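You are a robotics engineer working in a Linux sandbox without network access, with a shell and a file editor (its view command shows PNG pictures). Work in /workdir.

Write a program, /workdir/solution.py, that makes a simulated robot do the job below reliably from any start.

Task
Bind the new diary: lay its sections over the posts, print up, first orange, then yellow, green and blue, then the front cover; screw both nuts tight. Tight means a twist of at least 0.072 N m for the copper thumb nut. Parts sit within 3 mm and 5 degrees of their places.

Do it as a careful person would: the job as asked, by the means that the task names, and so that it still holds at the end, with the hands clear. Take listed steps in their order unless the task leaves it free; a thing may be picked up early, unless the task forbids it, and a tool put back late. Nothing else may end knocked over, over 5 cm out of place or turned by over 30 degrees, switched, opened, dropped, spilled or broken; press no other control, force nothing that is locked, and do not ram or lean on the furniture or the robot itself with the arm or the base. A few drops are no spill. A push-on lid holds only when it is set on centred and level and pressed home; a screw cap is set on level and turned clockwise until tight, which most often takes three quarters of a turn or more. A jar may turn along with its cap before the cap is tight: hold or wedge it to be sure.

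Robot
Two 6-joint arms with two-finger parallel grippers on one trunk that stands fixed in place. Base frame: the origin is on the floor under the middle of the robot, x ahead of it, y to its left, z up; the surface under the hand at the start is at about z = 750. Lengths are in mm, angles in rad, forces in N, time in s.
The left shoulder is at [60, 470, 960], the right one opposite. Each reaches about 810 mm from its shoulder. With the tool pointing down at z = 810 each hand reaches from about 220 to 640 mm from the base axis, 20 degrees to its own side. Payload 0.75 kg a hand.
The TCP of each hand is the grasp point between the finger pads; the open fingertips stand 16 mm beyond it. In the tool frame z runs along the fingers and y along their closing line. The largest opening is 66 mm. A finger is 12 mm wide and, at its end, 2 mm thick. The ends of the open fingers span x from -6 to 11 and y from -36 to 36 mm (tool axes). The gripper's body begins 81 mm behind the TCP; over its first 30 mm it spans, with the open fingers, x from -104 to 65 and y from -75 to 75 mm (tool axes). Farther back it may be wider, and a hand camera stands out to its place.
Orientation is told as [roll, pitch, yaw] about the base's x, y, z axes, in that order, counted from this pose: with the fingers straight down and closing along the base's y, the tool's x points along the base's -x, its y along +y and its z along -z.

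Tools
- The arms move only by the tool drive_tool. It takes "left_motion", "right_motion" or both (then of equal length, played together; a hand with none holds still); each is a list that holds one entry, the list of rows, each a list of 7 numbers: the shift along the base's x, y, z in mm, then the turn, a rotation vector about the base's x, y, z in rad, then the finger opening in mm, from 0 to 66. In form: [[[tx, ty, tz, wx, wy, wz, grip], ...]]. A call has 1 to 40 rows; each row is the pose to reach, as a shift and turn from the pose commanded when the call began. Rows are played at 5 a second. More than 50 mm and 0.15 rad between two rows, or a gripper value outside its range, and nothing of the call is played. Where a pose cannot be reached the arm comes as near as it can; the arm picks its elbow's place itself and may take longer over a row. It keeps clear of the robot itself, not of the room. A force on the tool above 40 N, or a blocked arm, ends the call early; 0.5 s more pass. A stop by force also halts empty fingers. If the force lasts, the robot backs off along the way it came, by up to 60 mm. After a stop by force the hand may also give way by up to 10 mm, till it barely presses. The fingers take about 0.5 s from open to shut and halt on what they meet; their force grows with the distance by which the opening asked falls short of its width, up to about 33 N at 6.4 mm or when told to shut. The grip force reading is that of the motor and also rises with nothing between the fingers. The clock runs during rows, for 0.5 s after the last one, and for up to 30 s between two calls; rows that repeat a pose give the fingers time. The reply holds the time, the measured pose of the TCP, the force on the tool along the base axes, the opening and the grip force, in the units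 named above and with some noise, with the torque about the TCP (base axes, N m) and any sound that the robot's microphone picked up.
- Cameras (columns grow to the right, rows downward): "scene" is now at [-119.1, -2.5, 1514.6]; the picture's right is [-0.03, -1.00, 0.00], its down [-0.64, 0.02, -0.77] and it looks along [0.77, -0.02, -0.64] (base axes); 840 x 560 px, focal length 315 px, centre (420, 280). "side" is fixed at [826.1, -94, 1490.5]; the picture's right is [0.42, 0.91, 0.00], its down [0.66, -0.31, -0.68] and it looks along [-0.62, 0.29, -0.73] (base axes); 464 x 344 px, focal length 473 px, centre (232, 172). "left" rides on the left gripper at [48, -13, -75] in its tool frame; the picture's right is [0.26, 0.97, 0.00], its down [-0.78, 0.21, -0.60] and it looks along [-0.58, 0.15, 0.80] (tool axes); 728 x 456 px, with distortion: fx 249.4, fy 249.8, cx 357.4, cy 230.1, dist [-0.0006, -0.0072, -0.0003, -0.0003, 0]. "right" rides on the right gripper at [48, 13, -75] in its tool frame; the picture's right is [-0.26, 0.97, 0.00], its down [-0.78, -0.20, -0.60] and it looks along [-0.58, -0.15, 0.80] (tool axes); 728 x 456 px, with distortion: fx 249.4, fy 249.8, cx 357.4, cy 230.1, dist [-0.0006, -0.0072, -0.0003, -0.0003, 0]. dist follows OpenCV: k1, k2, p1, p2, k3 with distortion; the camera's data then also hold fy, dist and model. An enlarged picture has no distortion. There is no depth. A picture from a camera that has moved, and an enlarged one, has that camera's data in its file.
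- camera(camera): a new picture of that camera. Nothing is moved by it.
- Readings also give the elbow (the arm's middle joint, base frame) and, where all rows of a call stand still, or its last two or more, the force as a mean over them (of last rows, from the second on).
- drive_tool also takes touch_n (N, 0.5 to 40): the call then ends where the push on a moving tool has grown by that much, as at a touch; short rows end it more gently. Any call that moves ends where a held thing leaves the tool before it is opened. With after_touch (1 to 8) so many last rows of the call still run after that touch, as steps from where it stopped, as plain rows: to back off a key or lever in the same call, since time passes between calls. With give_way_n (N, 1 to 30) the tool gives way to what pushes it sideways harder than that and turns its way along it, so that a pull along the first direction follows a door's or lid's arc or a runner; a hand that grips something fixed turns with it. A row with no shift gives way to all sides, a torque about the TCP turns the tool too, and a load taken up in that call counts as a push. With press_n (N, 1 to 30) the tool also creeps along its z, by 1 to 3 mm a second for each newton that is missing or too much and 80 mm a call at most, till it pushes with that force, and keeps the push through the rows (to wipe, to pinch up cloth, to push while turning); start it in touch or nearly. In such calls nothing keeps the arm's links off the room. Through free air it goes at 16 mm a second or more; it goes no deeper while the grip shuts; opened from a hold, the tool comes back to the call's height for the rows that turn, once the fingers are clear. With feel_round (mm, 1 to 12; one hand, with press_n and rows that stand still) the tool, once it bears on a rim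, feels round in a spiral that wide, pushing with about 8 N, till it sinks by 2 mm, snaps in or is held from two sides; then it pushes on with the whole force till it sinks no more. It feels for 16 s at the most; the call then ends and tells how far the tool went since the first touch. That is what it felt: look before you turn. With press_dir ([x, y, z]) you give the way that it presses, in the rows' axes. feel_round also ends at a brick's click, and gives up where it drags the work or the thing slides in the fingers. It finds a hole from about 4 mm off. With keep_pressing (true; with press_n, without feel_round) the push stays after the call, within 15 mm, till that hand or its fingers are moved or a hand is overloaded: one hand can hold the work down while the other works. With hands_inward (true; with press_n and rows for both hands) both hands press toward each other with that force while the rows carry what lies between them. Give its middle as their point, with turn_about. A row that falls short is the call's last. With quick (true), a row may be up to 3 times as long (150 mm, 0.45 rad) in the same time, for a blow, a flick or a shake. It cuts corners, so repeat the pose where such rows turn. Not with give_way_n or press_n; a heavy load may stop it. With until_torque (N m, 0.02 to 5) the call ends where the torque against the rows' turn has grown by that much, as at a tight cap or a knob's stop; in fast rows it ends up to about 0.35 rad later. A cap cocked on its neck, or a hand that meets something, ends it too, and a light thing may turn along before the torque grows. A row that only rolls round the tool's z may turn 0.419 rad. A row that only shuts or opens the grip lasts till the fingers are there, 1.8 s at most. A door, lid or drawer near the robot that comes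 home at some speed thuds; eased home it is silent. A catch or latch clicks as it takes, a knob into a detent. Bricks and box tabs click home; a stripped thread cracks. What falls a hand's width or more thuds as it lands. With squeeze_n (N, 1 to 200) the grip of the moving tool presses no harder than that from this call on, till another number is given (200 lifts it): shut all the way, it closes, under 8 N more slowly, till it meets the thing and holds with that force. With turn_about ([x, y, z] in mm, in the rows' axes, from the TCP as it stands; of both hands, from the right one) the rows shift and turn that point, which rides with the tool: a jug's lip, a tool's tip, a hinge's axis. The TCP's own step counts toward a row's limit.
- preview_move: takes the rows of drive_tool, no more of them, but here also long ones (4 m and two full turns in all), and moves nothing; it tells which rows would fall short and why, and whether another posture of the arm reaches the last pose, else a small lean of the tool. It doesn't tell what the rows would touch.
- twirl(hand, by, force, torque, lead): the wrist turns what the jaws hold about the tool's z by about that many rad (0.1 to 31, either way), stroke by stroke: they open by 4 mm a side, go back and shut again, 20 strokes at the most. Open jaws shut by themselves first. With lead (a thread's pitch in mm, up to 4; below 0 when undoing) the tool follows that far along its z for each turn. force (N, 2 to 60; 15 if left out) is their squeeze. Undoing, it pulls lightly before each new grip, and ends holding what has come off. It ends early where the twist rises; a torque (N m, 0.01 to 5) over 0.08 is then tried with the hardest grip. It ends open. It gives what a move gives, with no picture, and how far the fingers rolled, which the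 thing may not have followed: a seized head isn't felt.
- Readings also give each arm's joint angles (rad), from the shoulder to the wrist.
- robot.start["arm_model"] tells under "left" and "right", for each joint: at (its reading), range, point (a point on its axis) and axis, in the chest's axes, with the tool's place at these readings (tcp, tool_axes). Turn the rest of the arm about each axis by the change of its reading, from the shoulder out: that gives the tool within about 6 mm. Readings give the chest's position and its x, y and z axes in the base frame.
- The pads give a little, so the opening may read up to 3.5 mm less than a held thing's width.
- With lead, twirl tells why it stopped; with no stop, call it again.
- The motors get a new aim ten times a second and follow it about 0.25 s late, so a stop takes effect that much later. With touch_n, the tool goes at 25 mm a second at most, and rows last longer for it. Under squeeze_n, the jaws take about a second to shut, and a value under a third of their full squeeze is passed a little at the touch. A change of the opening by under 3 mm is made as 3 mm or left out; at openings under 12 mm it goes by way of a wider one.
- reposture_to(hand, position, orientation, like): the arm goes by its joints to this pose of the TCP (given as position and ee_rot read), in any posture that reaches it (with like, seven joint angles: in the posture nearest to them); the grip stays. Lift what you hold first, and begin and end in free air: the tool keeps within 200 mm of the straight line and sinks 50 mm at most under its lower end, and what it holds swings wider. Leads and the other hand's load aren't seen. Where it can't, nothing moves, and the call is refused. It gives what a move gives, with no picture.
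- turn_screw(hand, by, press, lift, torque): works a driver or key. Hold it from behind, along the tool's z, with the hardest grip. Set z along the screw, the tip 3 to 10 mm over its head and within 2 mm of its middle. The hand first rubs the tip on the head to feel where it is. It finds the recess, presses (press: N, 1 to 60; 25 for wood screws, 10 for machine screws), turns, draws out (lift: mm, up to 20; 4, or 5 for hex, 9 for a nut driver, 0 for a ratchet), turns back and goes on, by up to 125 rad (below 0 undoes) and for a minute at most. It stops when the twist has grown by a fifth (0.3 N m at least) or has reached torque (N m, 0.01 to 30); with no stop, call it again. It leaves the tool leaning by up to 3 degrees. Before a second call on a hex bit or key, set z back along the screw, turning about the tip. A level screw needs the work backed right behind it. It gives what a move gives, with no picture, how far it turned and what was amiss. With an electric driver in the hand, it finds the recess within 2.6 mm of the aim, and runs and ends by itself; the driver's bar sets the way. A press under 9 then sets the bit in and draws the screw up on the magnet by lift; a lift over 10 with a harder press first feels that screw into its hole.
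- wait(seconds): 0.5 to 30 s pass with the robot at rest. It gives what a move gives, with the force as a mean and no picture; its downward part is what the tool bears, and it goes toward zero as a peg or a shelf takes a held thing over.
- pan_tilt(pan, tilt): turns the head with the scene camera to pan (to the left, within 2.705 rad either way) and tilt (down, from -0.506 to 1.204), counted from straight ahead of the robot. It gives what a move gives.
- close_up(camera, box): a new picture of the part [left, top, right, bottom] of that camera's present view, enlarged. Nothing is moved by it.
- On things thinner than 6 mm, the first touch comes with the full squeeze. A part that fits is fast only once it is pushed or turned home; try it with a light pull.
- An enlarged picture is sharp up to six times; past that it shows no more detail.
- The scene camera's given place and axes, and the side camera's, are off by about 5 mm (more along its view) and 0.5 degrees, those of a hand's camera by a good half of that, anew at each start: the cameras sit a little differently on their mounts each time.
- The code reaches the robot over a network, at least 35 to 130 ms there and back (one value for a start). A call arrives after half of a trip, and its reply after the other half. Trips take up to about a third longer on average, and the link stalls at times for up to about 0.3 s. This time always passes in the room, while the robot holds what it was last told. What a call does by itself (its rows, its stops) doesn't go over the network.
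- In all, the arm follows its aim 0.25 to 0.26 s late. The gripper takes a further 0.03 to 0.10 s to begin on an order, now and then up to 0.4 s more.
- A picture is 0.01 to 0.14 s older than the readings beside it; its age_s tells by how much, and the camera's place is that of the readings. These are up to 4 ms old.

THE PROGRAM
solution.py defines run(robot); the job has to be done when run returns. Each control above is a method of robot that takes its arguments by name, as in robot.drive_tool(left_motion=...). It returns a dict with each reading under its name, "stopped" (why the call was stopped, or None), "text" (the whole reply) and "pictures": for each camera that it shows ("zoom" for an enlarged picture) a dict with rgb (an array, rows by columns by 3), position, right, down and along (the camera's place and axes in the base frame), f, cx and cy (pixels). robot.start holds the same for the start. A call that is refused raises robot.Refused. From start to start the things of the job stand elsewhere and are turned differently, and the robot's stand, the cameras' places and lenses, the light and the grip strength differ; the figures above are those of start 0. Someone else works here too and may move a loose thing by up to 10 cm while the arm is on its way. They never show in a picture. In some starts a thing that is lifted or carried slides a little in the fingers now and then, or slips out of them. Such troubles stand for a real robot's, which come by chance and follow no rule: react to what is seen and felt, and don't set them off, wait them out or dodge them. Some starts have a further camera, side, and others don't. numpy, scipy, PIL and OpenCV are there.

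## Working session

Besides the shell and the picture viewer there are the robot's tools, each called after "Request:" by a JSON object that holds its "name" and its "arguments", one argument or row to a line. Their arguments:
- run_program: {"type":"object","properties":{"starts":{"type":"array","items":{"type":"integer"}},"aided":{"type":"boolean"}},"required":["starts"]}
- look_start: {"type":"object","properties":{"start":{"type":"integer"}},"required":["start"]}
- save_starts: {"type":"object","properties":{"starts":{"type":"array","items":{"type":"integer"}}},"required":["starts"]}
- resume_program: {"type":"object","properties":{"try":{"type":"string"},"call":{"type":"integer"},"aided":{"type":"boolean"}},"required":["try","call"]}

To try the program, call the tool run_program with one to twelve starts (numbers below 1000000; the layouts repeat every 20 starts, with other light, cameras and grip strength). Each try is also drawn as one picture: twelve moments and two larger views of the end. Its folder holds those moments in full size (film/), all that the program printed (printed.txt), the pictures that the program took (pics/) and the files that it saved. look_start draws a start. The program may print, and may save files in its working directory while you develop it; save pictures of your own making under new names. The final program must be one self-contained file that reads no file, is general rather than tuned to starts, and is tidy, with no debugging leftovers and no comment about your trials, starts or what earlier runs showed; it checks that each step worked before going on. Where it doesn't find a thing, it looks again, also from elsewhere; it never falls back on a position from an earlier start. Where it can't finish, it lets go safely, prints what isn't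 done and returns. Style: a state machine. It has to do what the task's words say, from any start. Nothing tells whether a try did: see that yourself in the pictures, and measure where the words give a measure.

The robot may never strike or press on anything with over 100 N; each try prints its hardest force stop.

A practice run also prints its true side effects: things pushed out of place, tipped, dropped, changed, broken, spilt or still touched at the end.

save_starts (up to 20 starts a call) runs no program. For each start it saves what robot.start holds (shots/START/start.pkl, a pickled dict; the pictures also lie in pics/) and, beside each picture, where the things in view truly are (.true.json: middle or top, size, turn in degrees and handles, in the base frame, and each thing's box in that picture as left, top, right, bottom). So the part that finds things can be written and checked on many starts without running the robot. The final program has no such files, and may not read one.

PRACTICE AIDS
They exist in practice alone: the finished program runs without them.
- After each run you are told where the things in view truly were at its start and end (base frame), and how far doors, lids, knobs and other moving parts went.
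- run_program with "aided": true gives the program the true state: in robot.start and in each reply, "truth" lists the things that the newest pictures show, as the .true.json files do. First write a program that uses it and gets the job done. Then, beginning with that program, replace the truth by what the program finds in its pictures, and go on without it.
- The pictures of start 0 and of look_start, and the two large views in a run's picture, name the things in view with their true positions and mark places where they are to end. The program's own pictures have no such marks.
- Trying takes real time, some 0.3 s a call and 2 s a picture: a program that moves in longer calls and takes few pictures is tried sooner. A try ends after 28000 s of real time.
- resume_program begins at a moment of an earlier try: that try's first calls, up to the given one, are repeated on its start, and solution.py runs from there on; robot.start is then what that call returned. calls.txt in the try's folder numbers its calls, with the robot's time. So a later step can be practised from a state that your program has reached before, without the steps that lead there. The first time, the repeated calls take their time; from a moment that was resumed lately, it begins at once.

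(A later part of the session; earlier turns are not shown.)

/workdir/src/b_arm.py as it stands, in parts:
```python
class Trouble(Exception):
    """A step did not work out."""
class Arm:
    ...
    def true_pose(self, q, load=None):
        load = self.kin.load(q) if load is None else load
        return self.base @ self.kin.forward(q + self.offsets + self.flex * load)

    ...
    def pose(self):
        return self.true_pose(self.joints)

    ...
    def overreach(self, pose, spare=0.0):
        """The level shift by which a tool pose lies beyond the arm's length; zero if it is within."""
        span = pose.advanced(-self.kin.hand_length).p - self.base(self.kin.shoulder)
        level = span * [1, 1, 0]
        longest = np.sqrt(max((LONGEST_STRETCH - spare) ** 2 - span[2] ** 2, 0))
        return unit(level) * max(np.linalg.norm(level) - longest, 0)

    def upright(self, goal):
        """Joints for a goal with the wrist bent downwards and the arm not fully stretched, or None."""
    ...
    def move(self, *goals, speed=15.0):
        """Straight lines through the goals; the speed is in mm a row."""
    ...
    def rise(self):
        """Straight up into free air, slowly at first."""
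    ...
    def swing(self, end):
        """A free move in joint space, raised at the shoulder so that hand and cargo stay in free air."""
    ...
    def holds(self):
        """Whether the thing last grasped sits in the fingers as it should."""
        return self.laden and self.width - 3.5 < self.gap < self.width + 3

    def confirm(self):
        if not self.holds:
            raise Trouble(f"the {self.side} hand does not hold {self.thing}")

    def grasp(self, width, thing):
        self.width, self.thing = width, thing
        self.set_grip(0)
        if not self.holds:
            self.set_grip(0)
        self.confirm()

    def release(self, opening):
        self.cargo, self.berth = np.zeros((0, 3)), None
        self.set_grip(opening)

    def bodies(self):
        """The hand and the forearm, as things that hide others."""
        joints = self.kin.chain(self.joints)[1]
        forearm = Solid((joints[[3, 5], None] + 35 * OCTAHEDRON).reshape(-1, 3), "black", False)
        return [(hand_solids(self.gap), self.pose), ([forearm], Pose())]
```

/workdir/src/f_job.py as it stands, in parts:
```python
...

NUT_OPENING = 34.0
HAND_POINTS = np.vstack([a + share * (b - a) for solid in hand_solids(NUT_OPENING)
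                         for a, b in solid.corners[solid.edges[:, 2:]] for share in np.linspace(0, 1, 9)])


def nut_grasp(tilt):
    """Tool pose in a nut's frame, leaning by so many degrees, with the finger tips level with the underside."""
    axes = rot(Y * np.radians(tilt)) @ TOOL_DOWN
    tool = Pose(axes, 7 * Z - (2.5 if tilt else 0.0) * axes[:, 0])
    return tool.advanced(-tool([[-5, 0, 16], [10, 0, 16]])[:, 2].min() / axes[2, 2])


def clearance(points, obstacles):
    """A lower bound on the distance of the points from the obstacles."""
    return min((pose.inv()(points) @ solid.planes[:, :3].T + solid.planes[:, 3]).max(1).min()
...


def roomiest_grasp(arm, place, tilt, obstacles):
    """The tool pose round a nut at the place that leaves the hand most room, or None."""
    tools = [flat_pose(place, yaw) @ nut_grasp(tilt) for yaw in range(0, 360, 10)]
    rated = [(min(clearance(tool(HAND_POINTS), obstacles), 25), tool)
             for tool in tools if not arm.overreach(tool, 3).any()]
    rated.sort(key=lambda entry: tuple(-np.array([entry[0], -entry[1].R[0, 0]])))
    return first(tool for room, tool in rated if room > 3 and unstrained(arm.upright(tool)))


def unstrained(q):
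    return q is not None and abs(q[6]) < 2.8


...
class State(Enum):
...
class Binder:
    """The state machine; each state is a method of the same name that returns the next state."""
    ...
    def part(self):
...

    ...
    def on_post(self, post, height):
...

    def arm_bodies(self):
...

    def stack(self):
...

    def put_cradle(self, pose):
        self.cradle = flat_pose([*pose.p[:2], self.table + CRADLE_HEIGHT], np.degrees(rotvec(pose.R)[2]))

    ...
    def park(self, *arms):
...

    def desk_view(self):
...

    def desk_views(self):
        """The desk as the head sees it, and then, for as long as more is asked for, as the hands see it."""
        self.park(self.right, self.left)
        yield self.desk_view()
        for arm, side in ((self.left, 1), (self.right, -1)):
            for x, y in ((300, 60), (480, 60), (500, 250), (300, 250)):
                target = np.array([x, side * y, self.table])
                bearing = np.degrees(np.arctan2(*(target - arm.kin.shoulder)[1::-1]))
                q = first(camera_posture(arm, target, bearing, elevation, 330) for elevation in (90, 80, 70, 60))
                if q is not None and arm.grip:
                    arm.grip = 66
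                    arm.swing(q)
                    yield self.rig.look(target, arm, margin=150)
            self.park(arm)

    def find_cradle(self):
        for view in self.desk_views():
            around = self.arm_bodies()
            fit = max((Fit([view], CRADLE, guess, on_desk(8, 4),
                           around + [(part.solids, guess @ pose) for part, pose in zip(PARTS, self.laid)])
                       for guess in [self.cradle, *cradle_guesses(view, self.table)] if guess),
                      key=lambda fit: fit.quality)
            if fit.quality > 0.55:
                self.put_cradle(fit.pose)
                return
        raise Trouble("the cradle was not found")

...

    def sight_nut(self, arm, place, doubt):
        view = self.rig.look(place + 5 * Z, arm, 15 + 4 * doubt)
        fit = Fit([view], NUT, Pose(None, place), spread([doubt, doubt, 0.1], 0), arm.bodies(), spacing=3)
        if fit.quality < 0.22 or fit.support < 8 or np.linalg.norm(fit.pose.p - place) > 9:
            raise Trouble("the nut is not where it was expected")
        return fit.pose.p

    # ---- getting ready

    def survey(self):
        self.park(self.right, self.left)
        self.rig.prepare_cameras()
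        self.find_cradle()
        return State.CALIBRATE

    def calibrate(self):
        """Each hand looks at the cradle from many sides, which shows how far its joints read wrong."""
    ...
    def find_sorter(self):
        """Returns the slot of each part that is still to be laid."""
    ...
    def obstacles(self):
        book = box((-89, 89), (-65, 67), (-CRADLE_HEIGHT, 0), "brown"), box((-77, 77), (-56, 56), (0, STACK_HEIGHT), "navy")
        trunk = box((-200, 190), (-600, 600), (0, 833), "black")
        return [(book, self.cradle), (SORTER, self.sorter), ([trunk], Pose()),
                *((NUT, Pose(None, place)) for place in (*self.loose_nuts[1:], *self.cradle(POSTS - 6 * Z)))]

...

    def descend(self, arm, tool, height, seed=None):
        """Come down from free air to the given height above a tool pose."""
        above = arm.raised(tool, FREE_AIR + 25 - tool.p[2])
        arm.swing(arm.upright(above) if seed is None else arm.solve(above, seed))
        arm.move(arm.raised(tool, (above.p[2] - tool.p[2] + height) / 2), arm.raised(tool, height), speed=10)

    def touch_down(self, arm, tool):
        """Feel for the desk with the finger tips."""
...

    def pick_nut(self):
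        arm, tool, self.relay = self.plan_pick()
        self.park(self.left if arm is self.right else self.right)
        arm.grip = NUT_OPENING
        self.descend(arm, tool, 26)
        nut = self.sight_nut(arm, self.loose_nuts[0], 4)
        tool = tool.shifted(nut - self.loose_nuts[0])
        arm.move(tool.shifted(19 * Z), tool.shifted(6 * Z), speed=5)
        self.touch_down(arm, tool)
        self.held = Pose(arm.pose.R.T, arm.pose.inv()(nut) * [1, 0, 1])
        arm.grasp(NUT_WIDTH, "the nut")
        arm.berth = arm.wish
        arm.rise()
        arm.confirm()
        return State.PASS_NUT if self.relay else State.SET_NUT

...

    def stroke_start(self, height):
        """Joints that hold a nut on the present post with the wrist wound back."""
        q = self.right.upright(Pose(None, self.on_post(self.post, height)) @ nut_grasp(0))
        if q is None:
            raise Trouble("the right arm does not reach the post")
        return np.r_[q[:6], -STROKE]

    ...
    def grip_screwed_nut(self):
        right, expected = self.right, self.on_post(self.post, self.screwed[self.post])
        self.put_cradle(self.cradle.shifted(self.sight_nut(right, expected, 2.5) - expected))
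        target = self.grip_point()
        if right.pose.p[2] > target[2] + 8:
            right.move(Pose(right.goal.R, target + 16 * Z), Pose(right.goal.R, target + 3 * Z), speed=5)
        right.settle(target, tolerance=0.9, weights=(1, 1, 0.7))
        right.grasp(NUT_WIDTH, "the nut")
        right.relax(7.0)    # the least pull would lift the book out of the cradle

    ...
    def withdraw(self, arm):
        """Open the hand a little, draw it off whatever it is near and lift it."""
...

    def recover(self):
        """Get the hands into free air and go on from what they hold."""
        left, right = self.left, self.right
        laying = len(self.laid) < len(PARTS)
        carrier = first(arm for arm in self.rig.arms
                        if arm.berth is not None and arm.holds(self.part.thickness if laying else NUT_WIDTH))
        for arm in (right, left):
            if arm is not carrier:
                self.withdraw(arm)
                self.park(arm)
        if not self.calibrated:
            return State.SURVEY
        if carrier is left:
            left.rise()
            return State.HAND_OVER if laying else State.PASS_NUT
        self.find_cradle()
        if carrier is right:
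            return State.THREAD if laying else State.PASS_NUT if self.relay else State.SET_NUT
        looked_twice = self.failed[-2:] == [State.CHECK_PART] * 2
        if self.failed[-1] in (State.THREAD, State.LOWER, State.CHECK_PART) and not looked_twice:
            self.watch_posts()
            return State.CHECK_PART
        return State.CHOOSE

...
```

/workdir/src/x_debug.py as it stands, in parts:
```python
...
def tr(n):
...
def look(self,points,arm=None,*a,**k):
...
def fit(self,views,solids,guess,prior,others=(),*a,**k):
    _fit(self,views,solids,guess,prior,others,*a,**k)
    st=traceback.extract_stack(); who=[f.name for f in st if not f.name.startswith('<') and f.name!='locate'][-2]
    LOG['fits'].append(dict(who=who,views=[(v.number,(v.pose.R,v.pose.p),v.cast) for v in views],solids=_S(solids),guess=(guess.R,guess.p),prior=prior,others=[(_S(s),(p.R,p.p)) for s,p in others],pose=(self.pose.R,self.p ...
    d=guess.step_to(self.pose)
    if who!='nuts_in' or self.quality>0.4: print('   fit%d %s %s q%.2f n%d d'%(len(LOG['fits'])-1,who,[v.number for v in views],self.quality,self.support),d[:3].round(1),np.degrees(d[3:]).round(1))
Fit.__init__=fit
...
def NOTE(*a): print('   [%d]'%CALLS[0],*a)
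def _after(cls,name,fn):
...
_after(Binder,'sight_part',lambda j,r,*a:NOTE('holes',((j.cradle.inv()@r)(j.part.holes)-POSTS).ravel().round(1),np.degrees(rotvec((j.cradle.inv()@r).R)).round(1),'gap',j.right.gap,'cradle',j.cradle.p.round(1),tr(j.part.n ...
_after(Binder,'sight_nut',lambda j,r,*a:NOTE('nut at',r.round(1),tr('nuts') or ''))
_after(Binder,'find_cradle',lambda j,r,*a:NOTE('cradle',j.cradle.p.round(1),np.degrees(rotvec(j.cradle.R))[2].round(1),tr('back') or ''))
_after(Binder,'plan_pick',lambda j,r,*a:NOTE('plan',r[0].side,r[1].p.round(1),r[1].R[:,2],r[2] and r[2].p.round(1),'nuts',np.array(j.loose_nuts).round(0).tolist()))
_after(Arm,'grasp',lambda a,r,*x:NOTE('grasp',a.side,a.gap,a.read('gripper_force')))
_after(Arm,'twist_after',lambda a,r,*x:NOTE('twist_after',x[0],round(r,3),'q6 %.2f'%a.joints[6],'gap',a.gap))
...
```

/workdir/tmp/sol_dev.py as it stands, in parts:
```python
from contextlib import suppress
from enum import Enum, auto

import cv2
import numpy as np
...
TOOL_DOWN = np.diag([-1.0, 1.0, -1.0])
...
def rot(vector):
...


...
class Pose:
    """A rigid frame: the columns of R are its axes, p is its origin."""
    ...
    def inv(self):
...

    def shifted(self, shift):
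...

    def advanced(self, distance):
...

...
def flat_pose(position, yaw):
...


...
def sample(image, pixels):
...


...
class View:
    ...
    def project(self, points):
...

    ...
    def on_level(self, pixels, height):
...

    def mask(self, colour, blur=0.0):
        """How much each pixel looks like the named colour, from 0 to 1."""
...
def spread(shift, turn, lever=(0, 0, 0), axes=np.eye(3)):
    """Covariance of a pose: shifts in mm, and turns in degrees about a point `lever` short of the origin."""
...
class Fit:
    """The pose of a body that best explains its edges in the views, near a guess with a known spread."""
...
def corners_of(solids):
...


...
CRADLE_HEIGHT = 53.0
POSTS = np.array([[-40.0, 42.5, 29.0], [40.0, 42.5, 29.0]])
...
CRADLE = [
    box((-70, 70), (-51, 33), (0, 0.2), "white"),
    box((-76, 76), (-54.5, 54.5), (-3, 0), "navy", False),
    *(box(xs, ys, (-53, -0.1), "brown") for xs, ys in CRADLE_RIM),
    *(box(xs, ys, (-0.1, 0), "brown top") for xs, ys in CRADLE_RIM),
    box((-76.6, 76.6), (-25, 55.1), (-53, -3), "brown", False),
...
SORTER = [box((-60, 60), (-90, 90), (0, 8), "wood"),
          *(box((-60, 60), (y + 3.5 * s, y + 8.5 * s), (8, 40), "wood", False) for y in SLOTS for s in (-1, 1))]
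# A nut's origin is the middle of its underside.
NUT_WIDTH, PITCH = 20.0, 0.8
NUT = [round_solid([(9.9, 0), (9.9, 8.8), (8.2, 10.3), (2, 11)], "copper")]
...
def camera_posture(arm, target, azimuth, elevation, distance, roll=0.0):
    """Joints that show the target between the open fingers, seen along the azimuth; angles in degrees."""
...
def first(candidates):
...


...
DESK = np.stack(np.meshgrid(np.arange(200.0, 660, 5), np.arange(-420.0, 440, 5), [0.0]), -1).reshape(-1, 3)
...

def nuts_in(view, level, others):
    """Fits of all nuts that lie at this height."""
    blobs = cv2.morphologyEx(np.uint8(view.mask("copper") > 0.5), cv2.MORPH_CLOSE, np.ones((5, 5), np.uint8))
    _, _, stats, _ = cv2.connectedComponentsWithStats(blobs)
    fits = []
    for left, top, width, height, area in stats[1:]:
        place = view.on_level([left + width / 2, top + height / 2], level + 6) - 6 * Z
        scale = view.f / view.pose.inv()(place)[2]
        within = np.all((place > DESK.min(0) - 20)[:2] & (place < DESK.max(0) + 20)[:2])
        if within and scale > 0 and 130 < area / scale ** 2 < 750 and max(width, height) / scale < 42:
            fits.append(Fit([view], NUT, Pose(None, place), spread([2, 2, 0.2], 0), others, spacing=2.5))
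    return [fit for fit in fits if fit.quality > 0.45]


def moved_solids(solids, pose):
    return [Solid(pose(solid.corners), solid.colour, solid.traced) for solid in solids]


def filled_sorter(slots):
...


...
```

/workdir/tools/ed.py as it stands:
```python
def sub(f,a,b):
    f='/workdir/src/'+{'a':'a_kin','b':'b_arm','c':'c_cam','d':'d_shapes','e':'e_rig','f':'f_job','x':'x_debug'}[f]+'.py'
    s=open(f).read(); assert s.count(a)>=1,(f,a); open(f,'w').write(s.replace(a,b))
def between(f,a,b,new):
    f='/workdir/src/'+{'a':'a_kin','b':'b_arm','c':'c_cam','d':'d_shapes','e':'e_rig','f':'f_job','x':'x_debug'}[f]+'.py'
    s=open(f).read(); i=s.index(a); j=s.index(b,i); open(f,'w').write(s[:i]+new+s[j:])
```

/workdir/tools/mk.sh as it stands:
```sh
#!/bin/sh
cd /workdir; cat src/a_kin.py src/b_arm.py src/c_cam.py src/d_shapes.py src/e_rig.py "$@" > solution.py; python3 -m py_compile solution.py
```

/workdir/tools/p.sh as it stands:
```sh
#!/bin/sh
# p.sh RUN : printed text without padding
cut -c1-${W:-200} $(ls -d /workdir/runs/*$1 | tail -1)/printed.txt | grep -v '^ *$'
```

View /workdir/tmp/m.png

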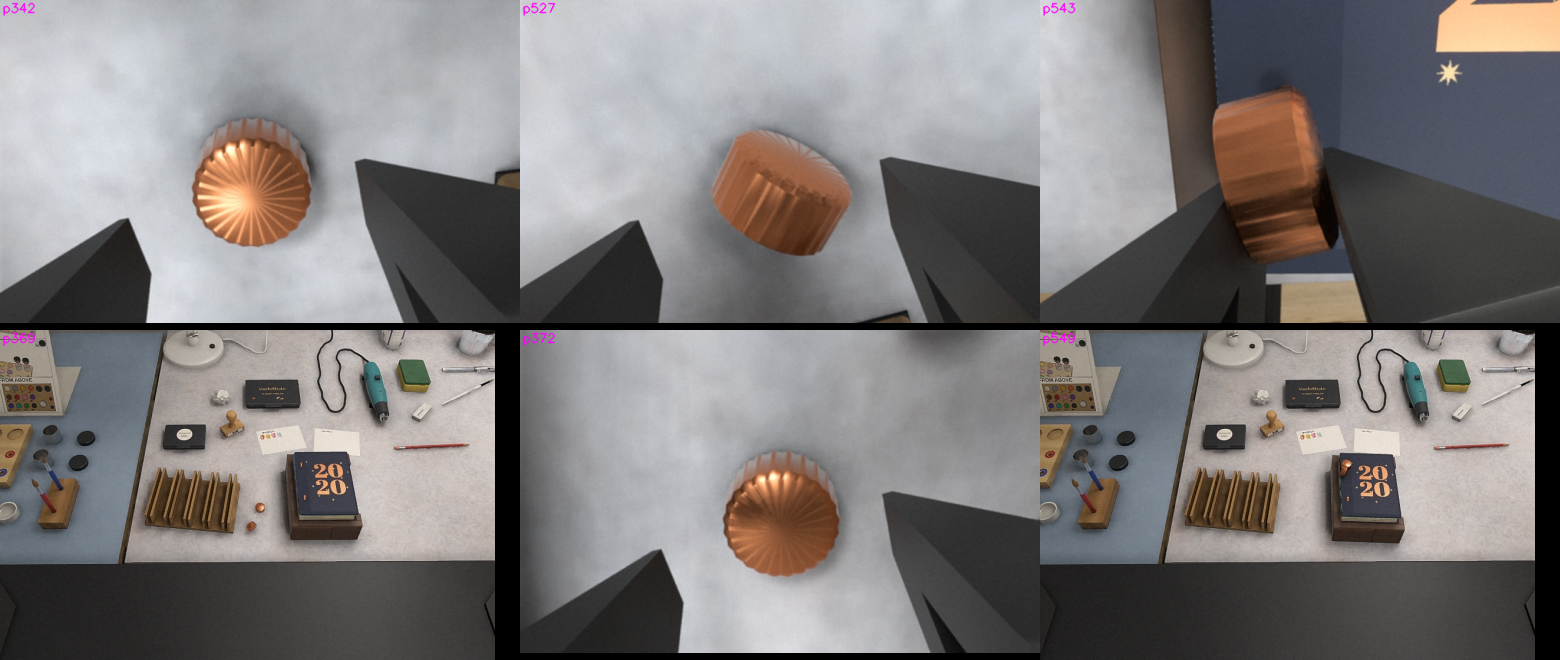

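```bash
cd /workdir && PYTHONPATH=tools python3 - <<'E'
from ed import *
sub('a','from enum import Enum, auto\n','from enum import Enum, auto\nfrom functools import cache\n')
sub('d','NUT_WIDTH, PITCH = 20.0, 0.8','NUT_WIDTH, NUT_HEIGHT, PITCH = 20.0, 11.0, 0.8')
between('e','def nuts_in(','def moved_solids','''def nut_sized_blobs(view, table):
    """Places on the desk where something has the colour and size of a nut."""
    blobs = cv2.morphologyEx(np.uint8(view.mask("copper") > 0.5), cv2.MORPH_CLOSE, np.ones((5, 5), np.uint8))
    for left, top, width, height, area in cv2.connectedComponentsWithStats(blobs)[2][1:]:
        place = view.on_level([left + width / 2, top + height / 2], table + 6) - 6 * Z
        scale = view.f / view.pose.inv()(place)[2]
        within = np.all((place > DESK.min(0) - 20)[:2] & (place < DESK.max(0) + 20)[:2])
        if within and scale > 0 and 110 < area / scale ** 2 < 750 and max(width, height) / scale < 42:
            yield place


def resting_nut(place, tip=0, yaw=0):
    """The pose of a nut at a place on the desk, tipped by 0, 90 or 180 degrees towards the yaw."""
    middle = place + Z * (NUT_WIDTH if tip == 90 else NUT_HEIGHT) / 2
    return flat_pose(middle, yaw) @ Pose(rot(Y * np.radians(tip))).advanced(-NUT_HEIGHT / 2)


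def ribbing(view, face):
    """How strongly a round face shows the fine radial ribs that a nut has on its top."""
    angles = np.arange(144) * np.pi / 72
    rings = np.arange(5, 8, 0.5)[:, None, None] * np.c_[np.cos(angles), np.sin(angles), 0 * angles]
    power = np.abs(np.fft.rfft(sample(view.light, view.project(face(rings))).sum((0, 2)))) ** 2
    return np.sqrt(power[21:28].sum() / power[0])


def tumbled_nut(view, place, others):
    """The pose of a nut that may lie any way up, from a close view; None if the thing is no nut."""
    guesses = [resting_nut(place), *(resting_nut(place, 90, yaw) for yaw in range(0, 360, 30))]
    fit = max((Fit([view], NUT, guess, spread([2, 2, 0.2], [0, 0, 10]), others, spacing=2) for guess in guesses),
              key=lambda fit: fit.quality)
    if fit.quality < 0.4:
        return None
    if fit.pose.R[2, 2] > 0.5 and ribbing(view, fit.pose.advanced(10.5)) < 0.01:
        return resting_nut(fit.pose.p, 180)
    return fit.pose


''')
between('f','def roomiest_grasp(','def unstrained','''def roomiest_grasp(arm, place, tilt, obstacles, yaws=ALL_YAWS):
    """The tool pose round a nut at the place that leaves the hand most room, or None."""
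    tools = [flat_pose(place, yaw) @ nut_grasp(tilt) for yaw in yaws]
    rated = [(min(clearance(tool(HAND_POINTS), obstacles), 25), tool)
             for tool in tools if not arm.overreach(tool, 3).any()]
    rated.sort(key=lambda entry: (-entry[0], entry[1].R[0] @ [1, 0, -3]))
    return first(tool for room, tool in rated if room > 3 and unstrained(arm.upright(tool)))


def ways_to_pass(axis):
    """Yaws and lean for taking up a nut with this axis, and the lean for setting it down; the best come first.

    A change of lean gives a tumbled nut a quarter turn towards upright.
    """
    least_first = sorted(TILTS, key=abs)
    if axis[2] > 0.5:
        return [(ALL_YAWS, tilt, tilt) for tilt in least_first]
    if axis[2] < -0.5:
        return [(ALL_YAWS, tilt, TILTS[0] if tilt > 26 else tilt) for tilt in (*TILTS[:-5:-1], *least_first)]
    yaw = np.degrees(np.arctan2(axis[1], axis[0]))
    return ([([yaw], tilt, TILTS[0]) for tilt in TILTS[-3::-1]]
            + [([yaw - 90, yaw + 90], tilt, tilt) for tilt in least_first])


''')
sub('f','''NUT_OPENING = 34.0
''','''NUT_OPENING = 34.0
ALL_YAWS = range(0, 360, 10)
TILTS = range(-48, 41, 4)    # degrees that the hand can lean with its finger tips on the desk
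''')
between('f','    def sight_nut(','    # ---- getting ready','''    def sight_nut(self, arm, nut, doubt):
        """How far a nut lies from the pose at which it is expected."""
        view = self.rig.look(nut(5 * Z), arm, 15 + 4 * doubt)
        fit = Fit([view], NUT, nut, spread([doubt, doubt, 0.1], 0), arm.bodies(), spacing=3)
        if fit.quality < 0.22 or fit.support < 8 or np.linalg.norm(fit.pose.p - nut.p) > 9:
            raise Trouble("the nut is not where it was expected")
        return fit.pose.p - nut.p

    def inspect_nut(self, place):
        """The pose of the nut nearest to the place, from a close look by the nearer hand; None if there is none."""
        arm, other = sorted(self.rig.arms, key=lambda arm: np.linalg.norm(place - arm.kin.shoulder))
        self.park(other)
        view = self.overlook(arm, place, 240, 50)
        blobs = nut_sized_blobs(view, self.table) if view else ()
        return first(tumbled_nut(view, blob, self.surroundings())
                     for blob in sorted(blobs, key=lambda blob: np.linalg.norm(blob - place)))

''')
between('f','    def desk_views(','    def find_cradle','''    def overlook(self, arm, target, distance, margin):
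        """A view of the target from a hand, as steep as the arm can manage; None if it is out of reach."""
        bearing = np.degrees(np.arctan2(*(target - arm.kin.shoulder)[1::-1]))
        q = first(camera_posture(arm, target, bearing, 90 - slant, distance + farther)
                  for slant in range(0, 50, 5) for farther in (0, 40, 80))
        if q is None or not arm.grip:
            return None
        arm.grip = 66
        arm.swing(q)
        return self.rig.look(target, arm, margin)

    def desk_views(self):
        """The desk as the head sees it, and then, for as long as more is asked for, as the hands see it."""
        self.park(self.right, self.left)
        yield self.desk_view()
        for arm, other, side in ((self.left, self.right, 1), (self.right, self.left, -1)):
            for x, y in ((300, 60), (480, 60), (500, 250), (300, 250)):
                self.park(other)
                view = self.overlook(arm, np.array([x, side * y, self.table]), 330, 150)
                if view:
                    yield view

''')
sub('f','''    def put_cradle(self, pose):''','''    def surroundings(self):
        return [(CRADLE, self.cradle), (SORTER, self.sorter), *self.stack(), *self.arm_bodies()]

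    def place_of(self, nut):
        """The point of the desk under a nut's middle."""
        return np.r_[nut(Z * NUT_HEIGHT / 2)[:2], self.table]

    def put_cradle(self, pose):''')
between('f','        return [(book, self.cradle), (SORTER','    def descend(','''        nuts = [*self.loose_nuts[1:], *(Pose(None, place) for place in self.cradle(POSTS - 6 * Z))]
        return [(book, self.cradle), (SORTER, self.sorter), ([trunk], Pose()), *((NUT, nut) for nut in nuts)]

    def find_nut(self):
        """Nuts stand upright, but after a setback one may have tumbled, and then it needs a close look."""
        for view in self.desk_views():
            fits = [Fit([view], NUT, resting_nut(place), spread([2, 2, 0.2], 0), self.surroundings(), spacing=2.5)
                    for place in nut_sized_blobs(view, self.table)]
            fits.sort(key=lambda fit: (-min(fit.quality, 0.7), np.linalg.norm(fit.pose.p - self.right.kin.shoulder)))
            self.loose_nuts = [fit.pose for fit in fits if fit.quality > (0.2 if self.failed else 0.45)]
            while self.loose_nuts:
                if self.failed:
                    self.loose_nuts[0] = self.inspect_nut(self.loose_nuts[0].p)
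                if self.loose_nuts[0]:
                    return State.PICK_NUT
                del self.loose_nuts[0]
        raise Trouble("no loose nut was found")

    def plan_pick(self):
        """The arm, its grasp, and where it sets the nut down again unless the right hand can take it upright."""
        nut, obstacles = self.loose_nuts[0], self.obstacles()
        place, axis = self.place_of(nut), nut.R[:, 2]
        tool = axis[2] > 0.5 and roomiest_grasp(self.right, place, 0, obstacles)
        if tool:
            return self.right, tool, None
        spots = self.cradle([(x, y, -CRADLE_HEIGHT) for x in range(-80, 101, 15) for y in range(100, 180, 15)])
        spots = sorted(spots, key=lambda spot: np.linalg.norm(spot - self.left.kin.shoulder))
        spots = [spot for spot in spots if clearance([spot + 5 * Z], obstacles) > 32
                 and not self.right.overreach(Pose(TOOL_DOWN, spot), 12).any()
                 and roomiest_grasp(self.right, spot, 0, obstacles)]

        @cache
        def relay(arm, tilt):
            return first(roomiest_grasp(arm, spot, tilt, obstacles) for spot in spots)

        for yaws, tilt, last_tilt in ways_to_pass(axis):
            for arm in (self.right, self.left):
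                tool = roomiest_grasp(arm, place, tilt, obstacles, yaws)
                if tool and relay(arm, last_tilt):
                    return arm, tool, relay(arm, last_tilt)
        raise Trouble("no hand can get at the nut")

''')
between('f','        nut = self.sight_nut(arm, self.loose_nuts[0], 4)','    def stroke_start','''        shift = self.sight_nut(arm, self.loose_nuts[0], 4)
        nut, tool = self.loose_nuts[0].shifted(shift), tool.shifted(shift)
        arm.move(tool.shifted(19 * Z), tool.shifted(6 * Z), speed=5)
        self.touch_down(arm, tool)
        self.held = arm.pose.inv() @ nut
        self.held = self.held.shifted(-Y * self.held(Z * NUT_HEIGHT / 2))
        arm.grasp(NUT_HEIGHT if abs(self.held.R[1, 2]) > 0.7 else NUT_WIDTH, "the nut")
        arm.berth = arm.wish
        arm.rise()
        arm.confirm()
        return State.PASS_NUT if self.relay else State.SET_NUT

    def pass_nut(self):
        """Set the nut down beside the cradle, where the right hand can take it from straight above."""
        arm = self.left if self.left.laden else self.right
        axis = (self.relay @ self.held).R[:, 2]
        lowest = (self.relay @ self.held)(corners_of(NUT))[:, 2].min()
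        tool = self.relay.shifted(Z * max(self.table - lowest, 0))
        self.descend(arm, tool, 7)
        self.touch_down(arm, tool)
        place, sure = self.place_of(arm.pose @ self.held), arm.holds and axis[2] > 0.99 and not self.failed
        arm.release(NUT_OPENING)
        arm.rise()
        self.loose_nuts[0] = resting_nut(place) if sure else self.inspect_nut(place)
        return State.PICK_NUT if self.loose_nuts[0] else State.FIND_NUT

''')
sub('f','''        right, expected = self.right, self.on_post(self.post, self.screwed[self.post])
        self.put_cradle(self.cradle.shifted(self.sight_nut(right, expected, 2.5) - expected))
''','''        right, nut = self.right, Pose(None, self.on_post(self.post, self.screwed[self.post]))
        self.put_cradle(self.cradle.shifted(self.sight_nut(right, nut, 2.5)))
''')
sub('f','''        carrier = first(arm for arm in self.rig.arms
                        if arm.berth is not None and arm.holds(self.part.thickness if laying else NUT_WIDTH))
''','''        carrier = first(arm for arm in self.rig.arms if arm.berth is not None and arm.laden)
''')
sub('f','''        if carrier is right:
            return State.THREAD if laying else State.PASS_NUT if self.relay else State.SET_NUT
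''','''        if carrier is right and laying:
            return State.THREAD
        if carrier is right:
            if not self.relay and (not right.holds or self.failed.count(State.SET_NUT) % 2 == 0):
                self.relay = right.true_pose(right.berth)
            return State.PASS_NUT if self.relay else State.SET_NUT
''')
sub('x',"NOTE('nut at',r.round(1),","NOTE('nut at',(a[1].p+r).round(1),")
sub('x',"np.array(j.loose_nuts).round(0)","np.array([n.p for n in j.loose_nuts]).round(0)")
sub('x',"_after(Arm,'grasp'","_after(Binder,'inspect_nut',lambda j,r,*a:NOTE('inspect',r and (j.place_of(r).round(0),r.R[:,2].round(2)),tr('nuts') or ''))\n_after(Arm,'grasp'")
sub('x',"who!='nuts_in' or","who not in('find_nut','tumbled_nut') or")
E
cat > tmp/n21.py <<'E'

def experiment(job):
    job.survey(); job.calibrate(); slots=job.find_sorter()
    ob=Binder.obstacles
    Binder.obstacles=lambda j: ob(j)+[(filled_sorter(slots),j.sorter)]
    job.failed.append(State.PICK_NUT); job.find_nut()
    away=2
    for i in range(7):
        try:
            nut=job.loose_nuts[0]; place=job.place_of(nut)
            t=min(TRUTH['nuts'],key=lambda t:np.linalg.norm(t['centre']-place))['tilt']
            print('STEP',i,'true tilt',t,'seen',nut.R[:,2].round(2))
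            if t>150: nut=job.loose_nuts[0]=resting_nut(place,180); away=0
            if t<30: nut=job.loose_nuts[0]=resting_nut(place)
            if t<30 and not away: break
            if away: job.loose_nuts[0]=nut@Pose(rot(X*np.pi),[0,0,11])
            job.pick_nut()
            if job.pass_nut() is State.FIND_NUT: job.find_nut()
        except Trouble as e:
            print('TROUBLE',e)
            for a in job.rig.arms: job.withdraw(a)
            job.find_nut()
def _run(robot): experiment(Binder(robot))
E
tools/mk.sh src/f_job.py src/x_debug.py tmp/n21.py
```

```text
(no output)
```

Request:
{"name": "run_program", "arguments": {
  "starts": [107,124,142,153],
  "aided": true
}}

```text
start 107: the program ran to its end; ended at 487 s after 209 calls; force stops 0; side effects: none; picture: runs/043_start107/film.png
truly, at the start (base frame, mm): orange diary section middle [347.0, 78.0, 810.0], turned -96.0 degrees; yellow diary section middle [360.0, 191.0, 810.0], turned -96.0 degrees; green diary section middle [343.0, 40.0, 810.0], turned -96.0 degrees; blue diary section middle [356.0, 154.0, 810.0], turned -96.0 degrees; front cover middle [351.0, 116.0, 812.0], turned 84.0 degrees; copper thumb nut middle [339.0, -22.0, 755.0], turned -77.0 degrees; copper thumb nut middle [271.0, -9.0, 755.0], turned -98.0 degrees; back cover middle [355.0, -147.0, 816.0], turned -90.0 degrees; binding cradle middle [355.0, -146.0, 776.0], turned -90.0 degrees; letter sorter middle [351.0, 116.0, 770.0], turned -96.0 degrees; red travel brush middle [327.0, 398.0, 811.0], turned -90.0 degrees; blue travel brush middle [383.0, 398.0, 811.0], turned -90.0 degrees; swatch card middle [532.0, -75.0, 750.0], turned -79.0 degrees; ink pad lid middle [534.0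, 150.0, 765.0], turned to -0.0 degrees (shut 0.0, open 175.0); january card middle [524.0, -205.0, 750.0], turned -98.0 degrees; ink pad middle [535.0, 150.0, 756.0], turned -90.0 degrees
truly, at the end (base frame, mm): orange diary section middle [348.0, 79.0, 810.0], turned -2.0 degrees; yellow diary section middle [361.0, 192.0, 810.0], turned -2.0 degrees; green diary section middle [347.0, 41.0, 810.0], turned -3.0 degrees; blue diary section middle [356.0, 154.0, 810.0], turned -2.0 degrees; front cover middle [352.0, 117.0, 812.0], turned -2.0 degrees; copper thumb nut middle [339.0, -22.0, 755.0], turned -77.0 degrees; copper thumb nut middle [276.0, -17.0, 755.0], turned -96.0 degrees; back cover middle [355.0, -147.0, 816.0], turned -90.0 degrees; binding cradle middle [355.0, -146.0, 776.0], turned -90.0 degrees; letter sorter middle [352.0, 117.0, 770.0], turned -97.0 degrees; red travel brush middle [327.0, 398.0, 811.0], turned -90.0 degrees; blue travel brush middle [383.0, 398.0, 811.0], turned -90.0 degrees; brush holder middle [355.0, 398.0, 753.0], turned -90.0 degrees; mixing dish middle [335.0, 503.0, 748.0], turned -90.0 degrees; swatch card middle [532.0, -75.0, 750.0], turned -79.0 degrees; steel water pot middle [470.0, 463.0, 757.0], turned -90.0 degrees
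truly, parts that move: ink pad lid turns from 0 (shut) to 175 (open) degrees: -0 at the start, -0 to -0 on the way, -0 at the end; paint tin lid turns from 0 (shut) to 115 (open) degrees: -0 at the start, -0 to -0 on the way, -0 at the end

start 124: the program ran to its end; ended at 259 s after 90 calls; force stops 0; side effects: none; picture: runs/043_start124/film.png
truly, at the start (base frame, mm): orange diary section middle [386.0, 109.0, 810.0], turned -87.0 degrees; yellow diary section middle [379.0, 223.0, 810.0], turned -87.0 degrees; green diary section middle [388.0, 71.0, 810.0], turned -87.0 degrees; blue diary section middle [381.0, 185.0, 810.0], turned -87.0 degrees; front cover middle [383.0, 147.0, 812.0], turned 93.0 degrees; copper thumb nut middle [423.0, 17.0, 755.0], turned 22.0 degrees; copper thumb nut middle [474.0, 23.0, 755.0], turned -98.0 degrees; back cover middle [405.0, -97.0, 816.0], turned -90.0 degrees; binding cradle middle [405.0, -96.0, 776.0], turned -90.0 degrees; letter sorter middle [383.0, 147.0, 770.0], turned -87.0 degrees; red travel brush middle [377.0, 448.0, 811.0], turned -90.0 degrees; blue travel brush middle [433.0, 448.0, 811.0], turned -90.0 degrees; january card middle [574.0, -155.0, 750.0], turned -98.0 degrees; swatch card middle [582.0, -25.0, 750.0], turned -79.0 degrees; brush holder middle [405.0, 448.0, 753.0], turned -90.0 degrees; ink pad lid middle [584.0, 200.0, 765.0], turned to -0.0 degrees (shut 0.0, open 175.0)
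truly, at the end (base frame, mm): orange diary section middle [386.0, 109.0, 810.0], turned -87.0 degrees; yellow diary section middle [379.0, 223.0, 810.0], turned -87.0 degrees; green diary section middle [388.0, 71.0, 810.0], turned -87.0 degrees; blue diary section middle [381.0, 185.0, 810.0], turned -87.0 degrees; front cover middle [383.0, 147.0, 812.0], turned 93.0 degrees; copper thumb nut middle [423.0, 17.0, 755.0], turned 22.0 degrees; copper thumb nut middle [474.0, 23.0, 755.0], turned -98.0 degrees; back cover middle [405.0, -97.0, 816.0], turned -90.0 degrees; binding cradle middle [405.0, -96.0, 776.0], turned -90.0 degrees; letter sorter middle [383.0, 147.0, 770.0], turned -87.0 degrees; swatch card middle [582.0, -25.0, 750.0], turned -79.0 degrees; rubber stamp middle [610.0, 90.0, 781.0], turned -59.0 degrees; ink pad lid middle [584.0, 200.0, 765.0], turned to -0.0 degrees (shut 0.0, open 175.0); ink pad middle [585.0, 200.0, 756.0], turned -90.0 degrees; january card middle [574.0, -155.0, 750.0], turned -98.0 degrees; paper ball middle [715.0, 119.0, 767.0], turned -90.0 degrees
truly, parts that move: ink pad lid turns from 0 (shut) to 175 (open) degrees: -0 at the start, -0 to -0 on the way, -0 at the end; paint tin lid turns from 0 (shut) to 115 (open) degrees: -0 at the start, -0 to -0 on the way, -0 at the end

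start 142: the program ran to its end; ended at 644 s after 273 calls; force stops 0; side effects: none; picture: runs/043_start142/film.png
truly, at the start (base frame, mm): orange diary section middle [391.0, 43.0, 810.0], turned -88.0 degrees; yellow diary section middle [388.0, 157.0, 810.0], turned -88.0 degrees; green diary section middle [392.0, 5.0, 810.0], turned -88.0 degrees; blue diary section middle [389.0, 119.0, 810.0], turned -88.0 degrees; front cover middle [390.0, 81.0, 812.0], turned 92.0 degrees; copper thumb nut middle [371.0, -92.0, 755.0], turned 29.0 degrees; copper thumb nut middle [328.0, -67.0, 755.0], turned -160.0 degrees; back cover middle [405.0, -197.0, 816.0], turned -90.0 degrees; binding cradle middle [405.0, -196.0, 776.0], turned -90.0 degrees; letter sorter middle [390.0, 81.0, 770.0], turned -88.0 degrees; red travel brush middle [377.0, 348.0, 811.0], turned -90.0 degrees; january card middle [574.0, -255.0, 750.0], turned -98.0 degrees; blue travel brush middle [433.0, 348.0, 811.0], turned -90.0 degrees; swatch card middle [582.0, -125.0, 750.0], turned -79.0 degrees; brush holder middle [405.0, 348.0, 753.0], turned -90.0 degrees; ink pad lid middle [584.0, 100.0, 765.0], turned to -0.0 degrees (shut 0.0, open 175.0)
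truly, at the end (base frame, mm): orange diary section middle [392.0, 44.0, 810.0], turned 4.0 degrees; yellow diary section middle [389.0, 158.0, 810.0], turned 4.0 degrees; green diary section middle [395.0, 6.0, 810.0], turned 8.0 degrees; blue diary section middle [390.0, 120.0, 810.0], turned 4.0 degrees; front cover middle [391.0, 82.0, 812.0], turned 4.0 degrees; copper thumb nut middle [386.0, -66.0, 755.0], turned -25.0 degrees; copper thumb nut middle [328.0, -67.0, 755.0], turned -160.0 degrees; back cover middle [405.0, -197.0, 816.0], turned -90.0 degrees; binding cradle middle [405.0, -196.0, 776.0], turned -90.0 degrees; letter sorter middle [391.0, 82.0, 770.0], turned -88.0 degrees; swatch card middle [582.0, -125.0, 750.0], turned -79.0 degrees; rubber stamp middle [610.0, -10.0, 781.0], turned -59.0 degrees; red travel brush middle [377.0, 348.0, 811.0], turned -90.0 degrees; ink pad lid middle [584.0, 100.0, 765.0], turned to -0.0 degrees (shut 0.0, open 175.0); ink pad middle [585.0, 100.0, 756.0], turned -90.0 degrees; blue travel brush middle [433.0, 348.0, 811.0], turned -90.0 degrees
truly, parts that move: ink pad lid turns from 0 (shut) to 175 (open) degrees: -0 at the start, -0 to -0 on the way, -0 at the end; paint tin lid turns from 0 (shut) to 115 (open) degrees: -0 at the start, -0 to -0 on the way, -0 at the end

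start 153: the program ran to its end; ended at 602 s after 291 calls; force stops 0; side effects: none; picture: runs/043_start153/film.png
truly, at the start (base frame, mm): orange diary section middle [383.0, 14.0, 810.0], turned -89.0 degrees; yellow diary section middle [382.0, 128.0, 810.0], turned -89.0 degrees; green diary section middle [383.0, -24.0, 810.0], turned -89.0 degrees; blue diary section middle [382.0, 90.0, 810.0], turned -89.0 degrees; front cover middle [383.0, 52.0, 812.0], turned 91.0 degrees; copper thumb nut middle [352.0, -91.0, 755.0], turned 148.0 degrees; copper thumb nut middle [263.0, 81.0, 755.0], turned 116.0 degrees; back cover middle [355.0, -197.0, 816.0], turned -90.0 degrees; binding cradle middle [355.0, -196.0, 776.0], turned -90.0 degrees; letter sorter middle [383.0, 52.0, 770.0], turned -89.0 degrees; red travel brush middle [327.0, 348.0, 811.0], turned -90.0 degrees; swatch card middle [532.0, -125.0, 750.0], turned -79.0 degrees; january card middle [524.0, -255.0, 750.0], turned -98.0 degrees; blue travel brush middle [383.0, 348.0, 811.0], turned -90.0 degrees; rubber stamp middle [560.0, -10.0, 781.0], turned -59.0 degrees; brush holder middle [355.0, 348.0, 753.0], turned -90.0 degrees
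truly, at the end (base frame, mm): orange diary section middle [383.0, 14.0, 810.0], turned -89.0 degrees; yellow diary section middle [382.0, 128.0, 810.0], turned -89.0 degrees; green diary section middle [383.0, -24.0, 810.0], turned -89.0 degrees; blue diary section middle [382.0, 90.0, 810.0], turned -89.0 degrees; front cover middle [383.0, 52.0, 812.0], turned 91.0 degrees; copper thumb nut middle [276.0, -66.0, 755.0], turned 120.0 degrees; copper thumb nut middle [263.0, 81.0, 755.0], turned 116.0 degrees; back cover middle [355.0, -197.0, 816.0], turned -90.0 degrees; letter sorter middle [383.0, 52.0, 770.0], turned -89.0 degrees; binding cradle middle [355.0, -196.0, 776.0], turned -90.0 degrees; red travel brush middle [327.0, 348.0, 811.0], turned -90.0 degrees; blue travel brush middle [383.0, 348.0, 811.0], turned -90.0 degrees; mixing dish middle [335.0, 453.0, 748.0], turned -90.0 degrees; brush holder middle [355.0, 348.0, 753.0], turned -90.0 degrees; swatch card middle [532.0, -125.0, 750.0], turned -79.0 degrees; rubber stamp middle [560.0, -10.0, 781.0], turned -59.0 degrees
truly, parts that move: ink pad lid turns from 0 (shut) to 175 (open) degrees: -0 at the start, -0 to -0 on the way, -0 at the end; paint tin lid turns from 0 (shut) to 115 (open) degrees: -0 at the start, -0 to -0 on the way, -0 at the end
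```

```bash
cd /workdir; cat > tools/q.sh <<'E'
#!/bin/sh
# q.sh RUN : nut handling in short
/workdir/tools/p.sh $1 | grep -E 'STEP|TROUBLE|CRASH|Error|plan |inspect |grasp |stopped in|^[A-Z_]*:' | grep -v 'torque grew' | sed 's/array//g; s/\.0,/,/g; s/\.0\]/]/g; s/  */ /g; s/ nuts .*//' | cut -c1-${W:-150}
E
chmod +x tools/q.sh; for s in 107 124 142 153; do echo "# $s"; tools/q.sh 043_start$s | head -32; done
```

```text
# 107
 [49] inspect (([271., -11., 750.]), ([0., 0., 1.])) [([339, -22, 755], -77, 0), ([271, -9, 755], -98, 0)]
STEP 0 true tilt 0 seen [0. 0. 1.]
 [49] plan right [272.8 -11.4 766.7] [ 0.07 -0.02 -1. ] [277.5 -19. 766.7]
TROUBLE the right hand does not come down on the desk
 [71] inspect (([271., -11., 750.]), ([0., 0., 1.])) [([339, -22, 755], -77, 0), ([271, -9, 755], -98, 0)]
STEP 1 true tilt 0 seen [0. 0. 1.]
 [71] plan right [273.1 -11.6 766.7] [ 0.07 -0.02 -1. ] [277.5 -19. 766.7]
TROUBLE the right hand does not come down on the desk
 [92] inspect (([271., -11., 750.]), ([0., 0., 1.])) [([339, -22, 755], -77, 0), ([271, -9, 755], -98, 0)]
STEP 2 true tilt 0 seen [0. 0. 1.]
 [92] plan right [273.2 -11.5 766.7] [ 0.07 -0.02 -1. ] [277.5 -19. 766.7]
TROUBLE the right hand does not come down on the desk
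 [114] inspect (([271., -11., 750.]), ([0., 0., 1.])) [([339, -22, 755], -77, 0), ([271, -9, 755], -98, 0)]
STEP 3 true tilt 0 seen [0. 0. 1.]
 [114] plan right [271.1 -10.9 766. ] [ 0. 0. -1.] [275.7 -18.6 766. ]
TROUBLE the right hand does not come down on the desk
 [134] inspect (([271., -11., 750.]), ([0., 0., 1.])) [([339, -22, 755], -77, 0), ([271, -9, 755], -98, 0)]
STEP 4 true tilt 0 seen [0. 0. 1.]
 [134] plan left [269.8 -15.1 766.7] [ 0.07 0.2 -0.98] [274.1 -23. 766.7]
 [150] grasp left 18.6 32.9
 [168] inspect (([277., -19., 750.]), ([0., 0., 1.])) [([339, -22, 755], -77, 0), ([276, -17, 755], -96, 0)]
STEP 5 true tilt 0 seen [0. 0. 1.]
 [168] plan right [277. -18.8 766. ] [ 0. 0. -1.] [275.7 -18.6 766. ]
TROUBLE the right hand does not come down on the desk
 [188] inspect (([277., -19., 750.]), ([0., 0., 1.])) [([339, -22, 755], -77, 0), ([276, -17, 755], -96, 0)]
STEP 6 true tilt 0 seen [0. 0. 1.]
 [188] plan right [276.8 -18.7 766. ] [ 0. 0. -1.] [275.7 -18.6 766. ]
TROUBLE the right hand does not come down on the desk
 [209] inspect (([277., -19., 750.]), ([0., 0., 1.])) [([339, -22, 755], -77, 0), ([276, -17, 755], -96, 0)]
# 124
 [48] inspect (([424., 17., 750.]), ([ 0., -0., 1.])) [([423, 17, 755], 22, 0), ([474, 23, 755], -98, 0)]
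STEP 0 true tilt 0 seen [ 0. -0. 1.]
TROUBLE no hand can get at the nut
 [54] inspect (([424., 18., 750.]), ([0., 0., 1.])) [([423, 17, 755], 22, 0), ([474, 23, 755], -98, 0)]
STEP 1 true tilt 0 seen [0. 0. 1.]
TROUBLE no hand can get at the nut
 [60] inspect (([424., 16., 750.]), ([ 0., -0., 1.])) [([423, 17, 755], 22, 0), ([474, 23, 755], -98, 0)]
STEP 2 true tilt 0 seen [ 0. -0. 1.]
TROUBLE no hand can get at the nut
 [66] inspect (([424., 17., 750.]), ([0., 0., 1.])) [([423, 17, 755], 22, 0), ([474, 23, 755], -98, 0)]
STEP 3 true tilt 0 seen [0. 0. 1.]
TROUBLE no hand can get at the nut
 [72] inspect (([424., 17., 750.]), ([-0., 0., 1.])) [([423, 17, 755], 22, 0), ([474, 23, 755], -98, 0)]
STEP 4 true tilt 0 seen [-0. 0. 1.]
TROUBLE no hand can get at the nut
 [78] inspect (([424., 17., 750.]), ([-0., 0., 1.])) [([423, 17, 755], 22, 0), ([474, 23, 755], -98, 0)]
STEP 5 true tilt 0 seen [-0. 0. 1.]
TROUBLE no hand can get at the nut
 [84] inspect (([424., 17., 750.]), ([ 0., -0., 1.])) [([423, 17, 755], 22, 0), ([474, 23, 755], -98, 0)]
STEP 6 true tilt 0 seen [ 0. -0. 1.]
TROUBLE no hand can get at the nut
 [90] inspect (([424., 17., 750.]), ([0., 0., 1.])) [([423, 17, 755], 22, 0), ([474, 23, 755], -98, 0)]
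# 142
 [49] inspect (([327., -68., 750.]), ([ 0., -0., 1.])) [([371, -92, 755], 29, 0), ([328, -67, 755], -160, 0)]
STEP 0 true tilt 0 seen [ 0. -0. 1.]
 [49] plan right [327.1 -67.6 766.4] [ 0. 0. -1.] [324.2 -52.9 766.4]
TROUBLE the right hand does not come down on the desk
 [72] inspect (([327., -68., 750.]), ([ 0., -0., 1.])) [([371, -92, 755], 29, 0), ([328, -67, 755], -160, 0)]
STEP 1 true tilt 0 seen [ 0. -0. 1.]
 [72] plan right [327.1 -67.9 766.4] [ 0. 0. -1.] [324.2 -52.9 766.4]
TROUBLE the right hand does not come down on the desk
 [95] inspect (([ 307., -113., 750.]), ([-0., -0., 1.])) [([308, -113, 755], 32, 0), ([328, -67, 755], -160, 0)]
STEP 2 true tilt 0 seen [-0. -0. 1.]
 [95] plan right [ 307. -113.5 766.4] [ 0. 0. -1.] [384.2 -67.8 766.4]
 [109] grasp right 18.6 33.0
 [128] inspect (([385., -68., 750.]), ([0., 0., 1.])) [([386, -68, 755], -13, 0), ([328, -67, 755], -160, 0)]
STEP 3 true tilt 0 seen [0. 0. 1.]
 [128] plan right [384.7 -68.3 766.4] [ 0. 0. -1.] [384.2 -67.8 766.4]
 [144] grasp right 18.6 32.9
 [164] inspect (([384., -66., 750.]), ([0., 0., 1.])) [([386, -65, 755], -13, 0), ([328, -67, 755], -160, 0)]
STEP 4 true tilt 0 seen [0. 0. 1.]
 [164] plan right [385. -69.2 766.7] [-0.01 0.07 -1. ] [383.6 -70.9 766.7]
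 [180] grasp right 18.7 33.2
 [201] inspect (([384., -67., 750.]), ([0., 0., 1.])) [([385, -66, 755], -27, 0), ([328, -67, 755], -160, 0)]
STEP 5 true tilt 0 seen [0. 0. 1.]
 [201] plan right [383.6 -70.2 766.7] [ 0.01 0.07 -1. ] [383.6 -70.9 766.7]
 [215] grasp right 18.6 32.7
 [236] inspect (([385., -67., 750.]), ([0., 0., 1.])) [([386, -67, 755], -26, 0), ([328, -67, 755], -160, 0)]
STEP 6 true tilt 0 seen [0. 0. 1.]
 [236] plan right [384. -70.3 766.7] [ 0.01 0.07 -1. ] [383.6 -70.9 766.7]
 [251] grasp right 18.6 33.2
 [273] inspect (([385., -67., 750.]), ([0., 0., 1.])) [([386, -66, 755], -25, 0), ([328, -67, 755], -160, 0)]
# 153
 [49] inspect (([351., -91., 751.]), ([-0., -0., 1.])) [([352, -91, 755], 148, 0), ([263, 81, 755], 116, 0)]
STEP 0 true tilt 0 seen [-0. -0. 1.]
 [49] plan right [351.1 -94.6 766.9] [ 0. 0.07 -1. ] [270.8 -67.4 766.9]
 [64] grasp right 18.8 32.4
 [89] inspect (([275., -66., 751.]), ([ 0., -0., 1.])) [([276, -66, 755], 55, 0), ([263, 81, 755], 116, 0)]
STEP 1 true tilt 0 seen [ 0. -0. 1.]
 [89] plan right [274.7 -66.3 766.6] [ 0. 0. -1.] [274. -67.4 766.6]
 [102] grasp right 18.8 33.5
 [124] inspect (([276., -66., 751.]), ([0., 0., 1.])) [([277, -66, 755], 53, 0), ([263, 81, 755], 116, 0)]
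STEP 2 true tilt 0 seen [0. 0. 1.]
 [124] plan right [276.1 -66.2 766.6] [ 0. 0. -1.] [274. -67.4 766.6]
 [140] grasp right 18.8 32.8
 [162] inspect (([275., -68., 751.]), ([-0., -0., 1.])) [([276, -68, 755], 51, 0), ([263, 81, 755], 116, 0)]
STEP 3 true tilt 0 seen [-0. -0. 1.]
 [162] plan right [275.1 -68.1 766.6] [ 0. 0. -1.] [274. -67.4 766.6]
TROUBLE the nut is not where it was expected
 [173] inspect (([257., -18., 751.]), ([0., 0., 1.])) [([258, -18, 755], 50, 0), ([263, 81, 755], 116, 0)]
STEP 4 true tilt 0 seen [0. 0. 1.]
 [173] plan right [257. -18.1 768.7] [ 0.09 0.26 -0.96] [273.6 -67.8 768.7]
 [188] grasp right 18.8 33.2
 [217] inspect (([273., -69., 751.]), ([ 0., -0., 1.])) [([273, -69, 755], 32, 0), ([263, 81, 755], 116, 0)]
STEP 5 true tilt 0 seen [ 0. -0. 1.]
 [217] plan right [272.6 -69.5 766.6] [ 0. 0. -1.] [274. -67.4 766.6]
 [234] grasp right 18.8 32.9
 [253] inspect (([274., -68., 751.]), ([-0., -0., 1.])) [([276, -67, 755], 121, 0), ([263, 81, 755], 116, 0)]
STEP 6 true tilt 0 seen [-0. -0. 1.]
 [253] plan right [274.5 -67.7 766.6] [ 0. 0. -1.] [274. -67.4 766.6]
 [269] grasp right 19.0 32.9
 [291] inspect (([275., -66., 751.]), ([-0., -0., 1.])) [([276, -66, 755], 120, 0), ([263, 81, 755], 116, 0)]
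```

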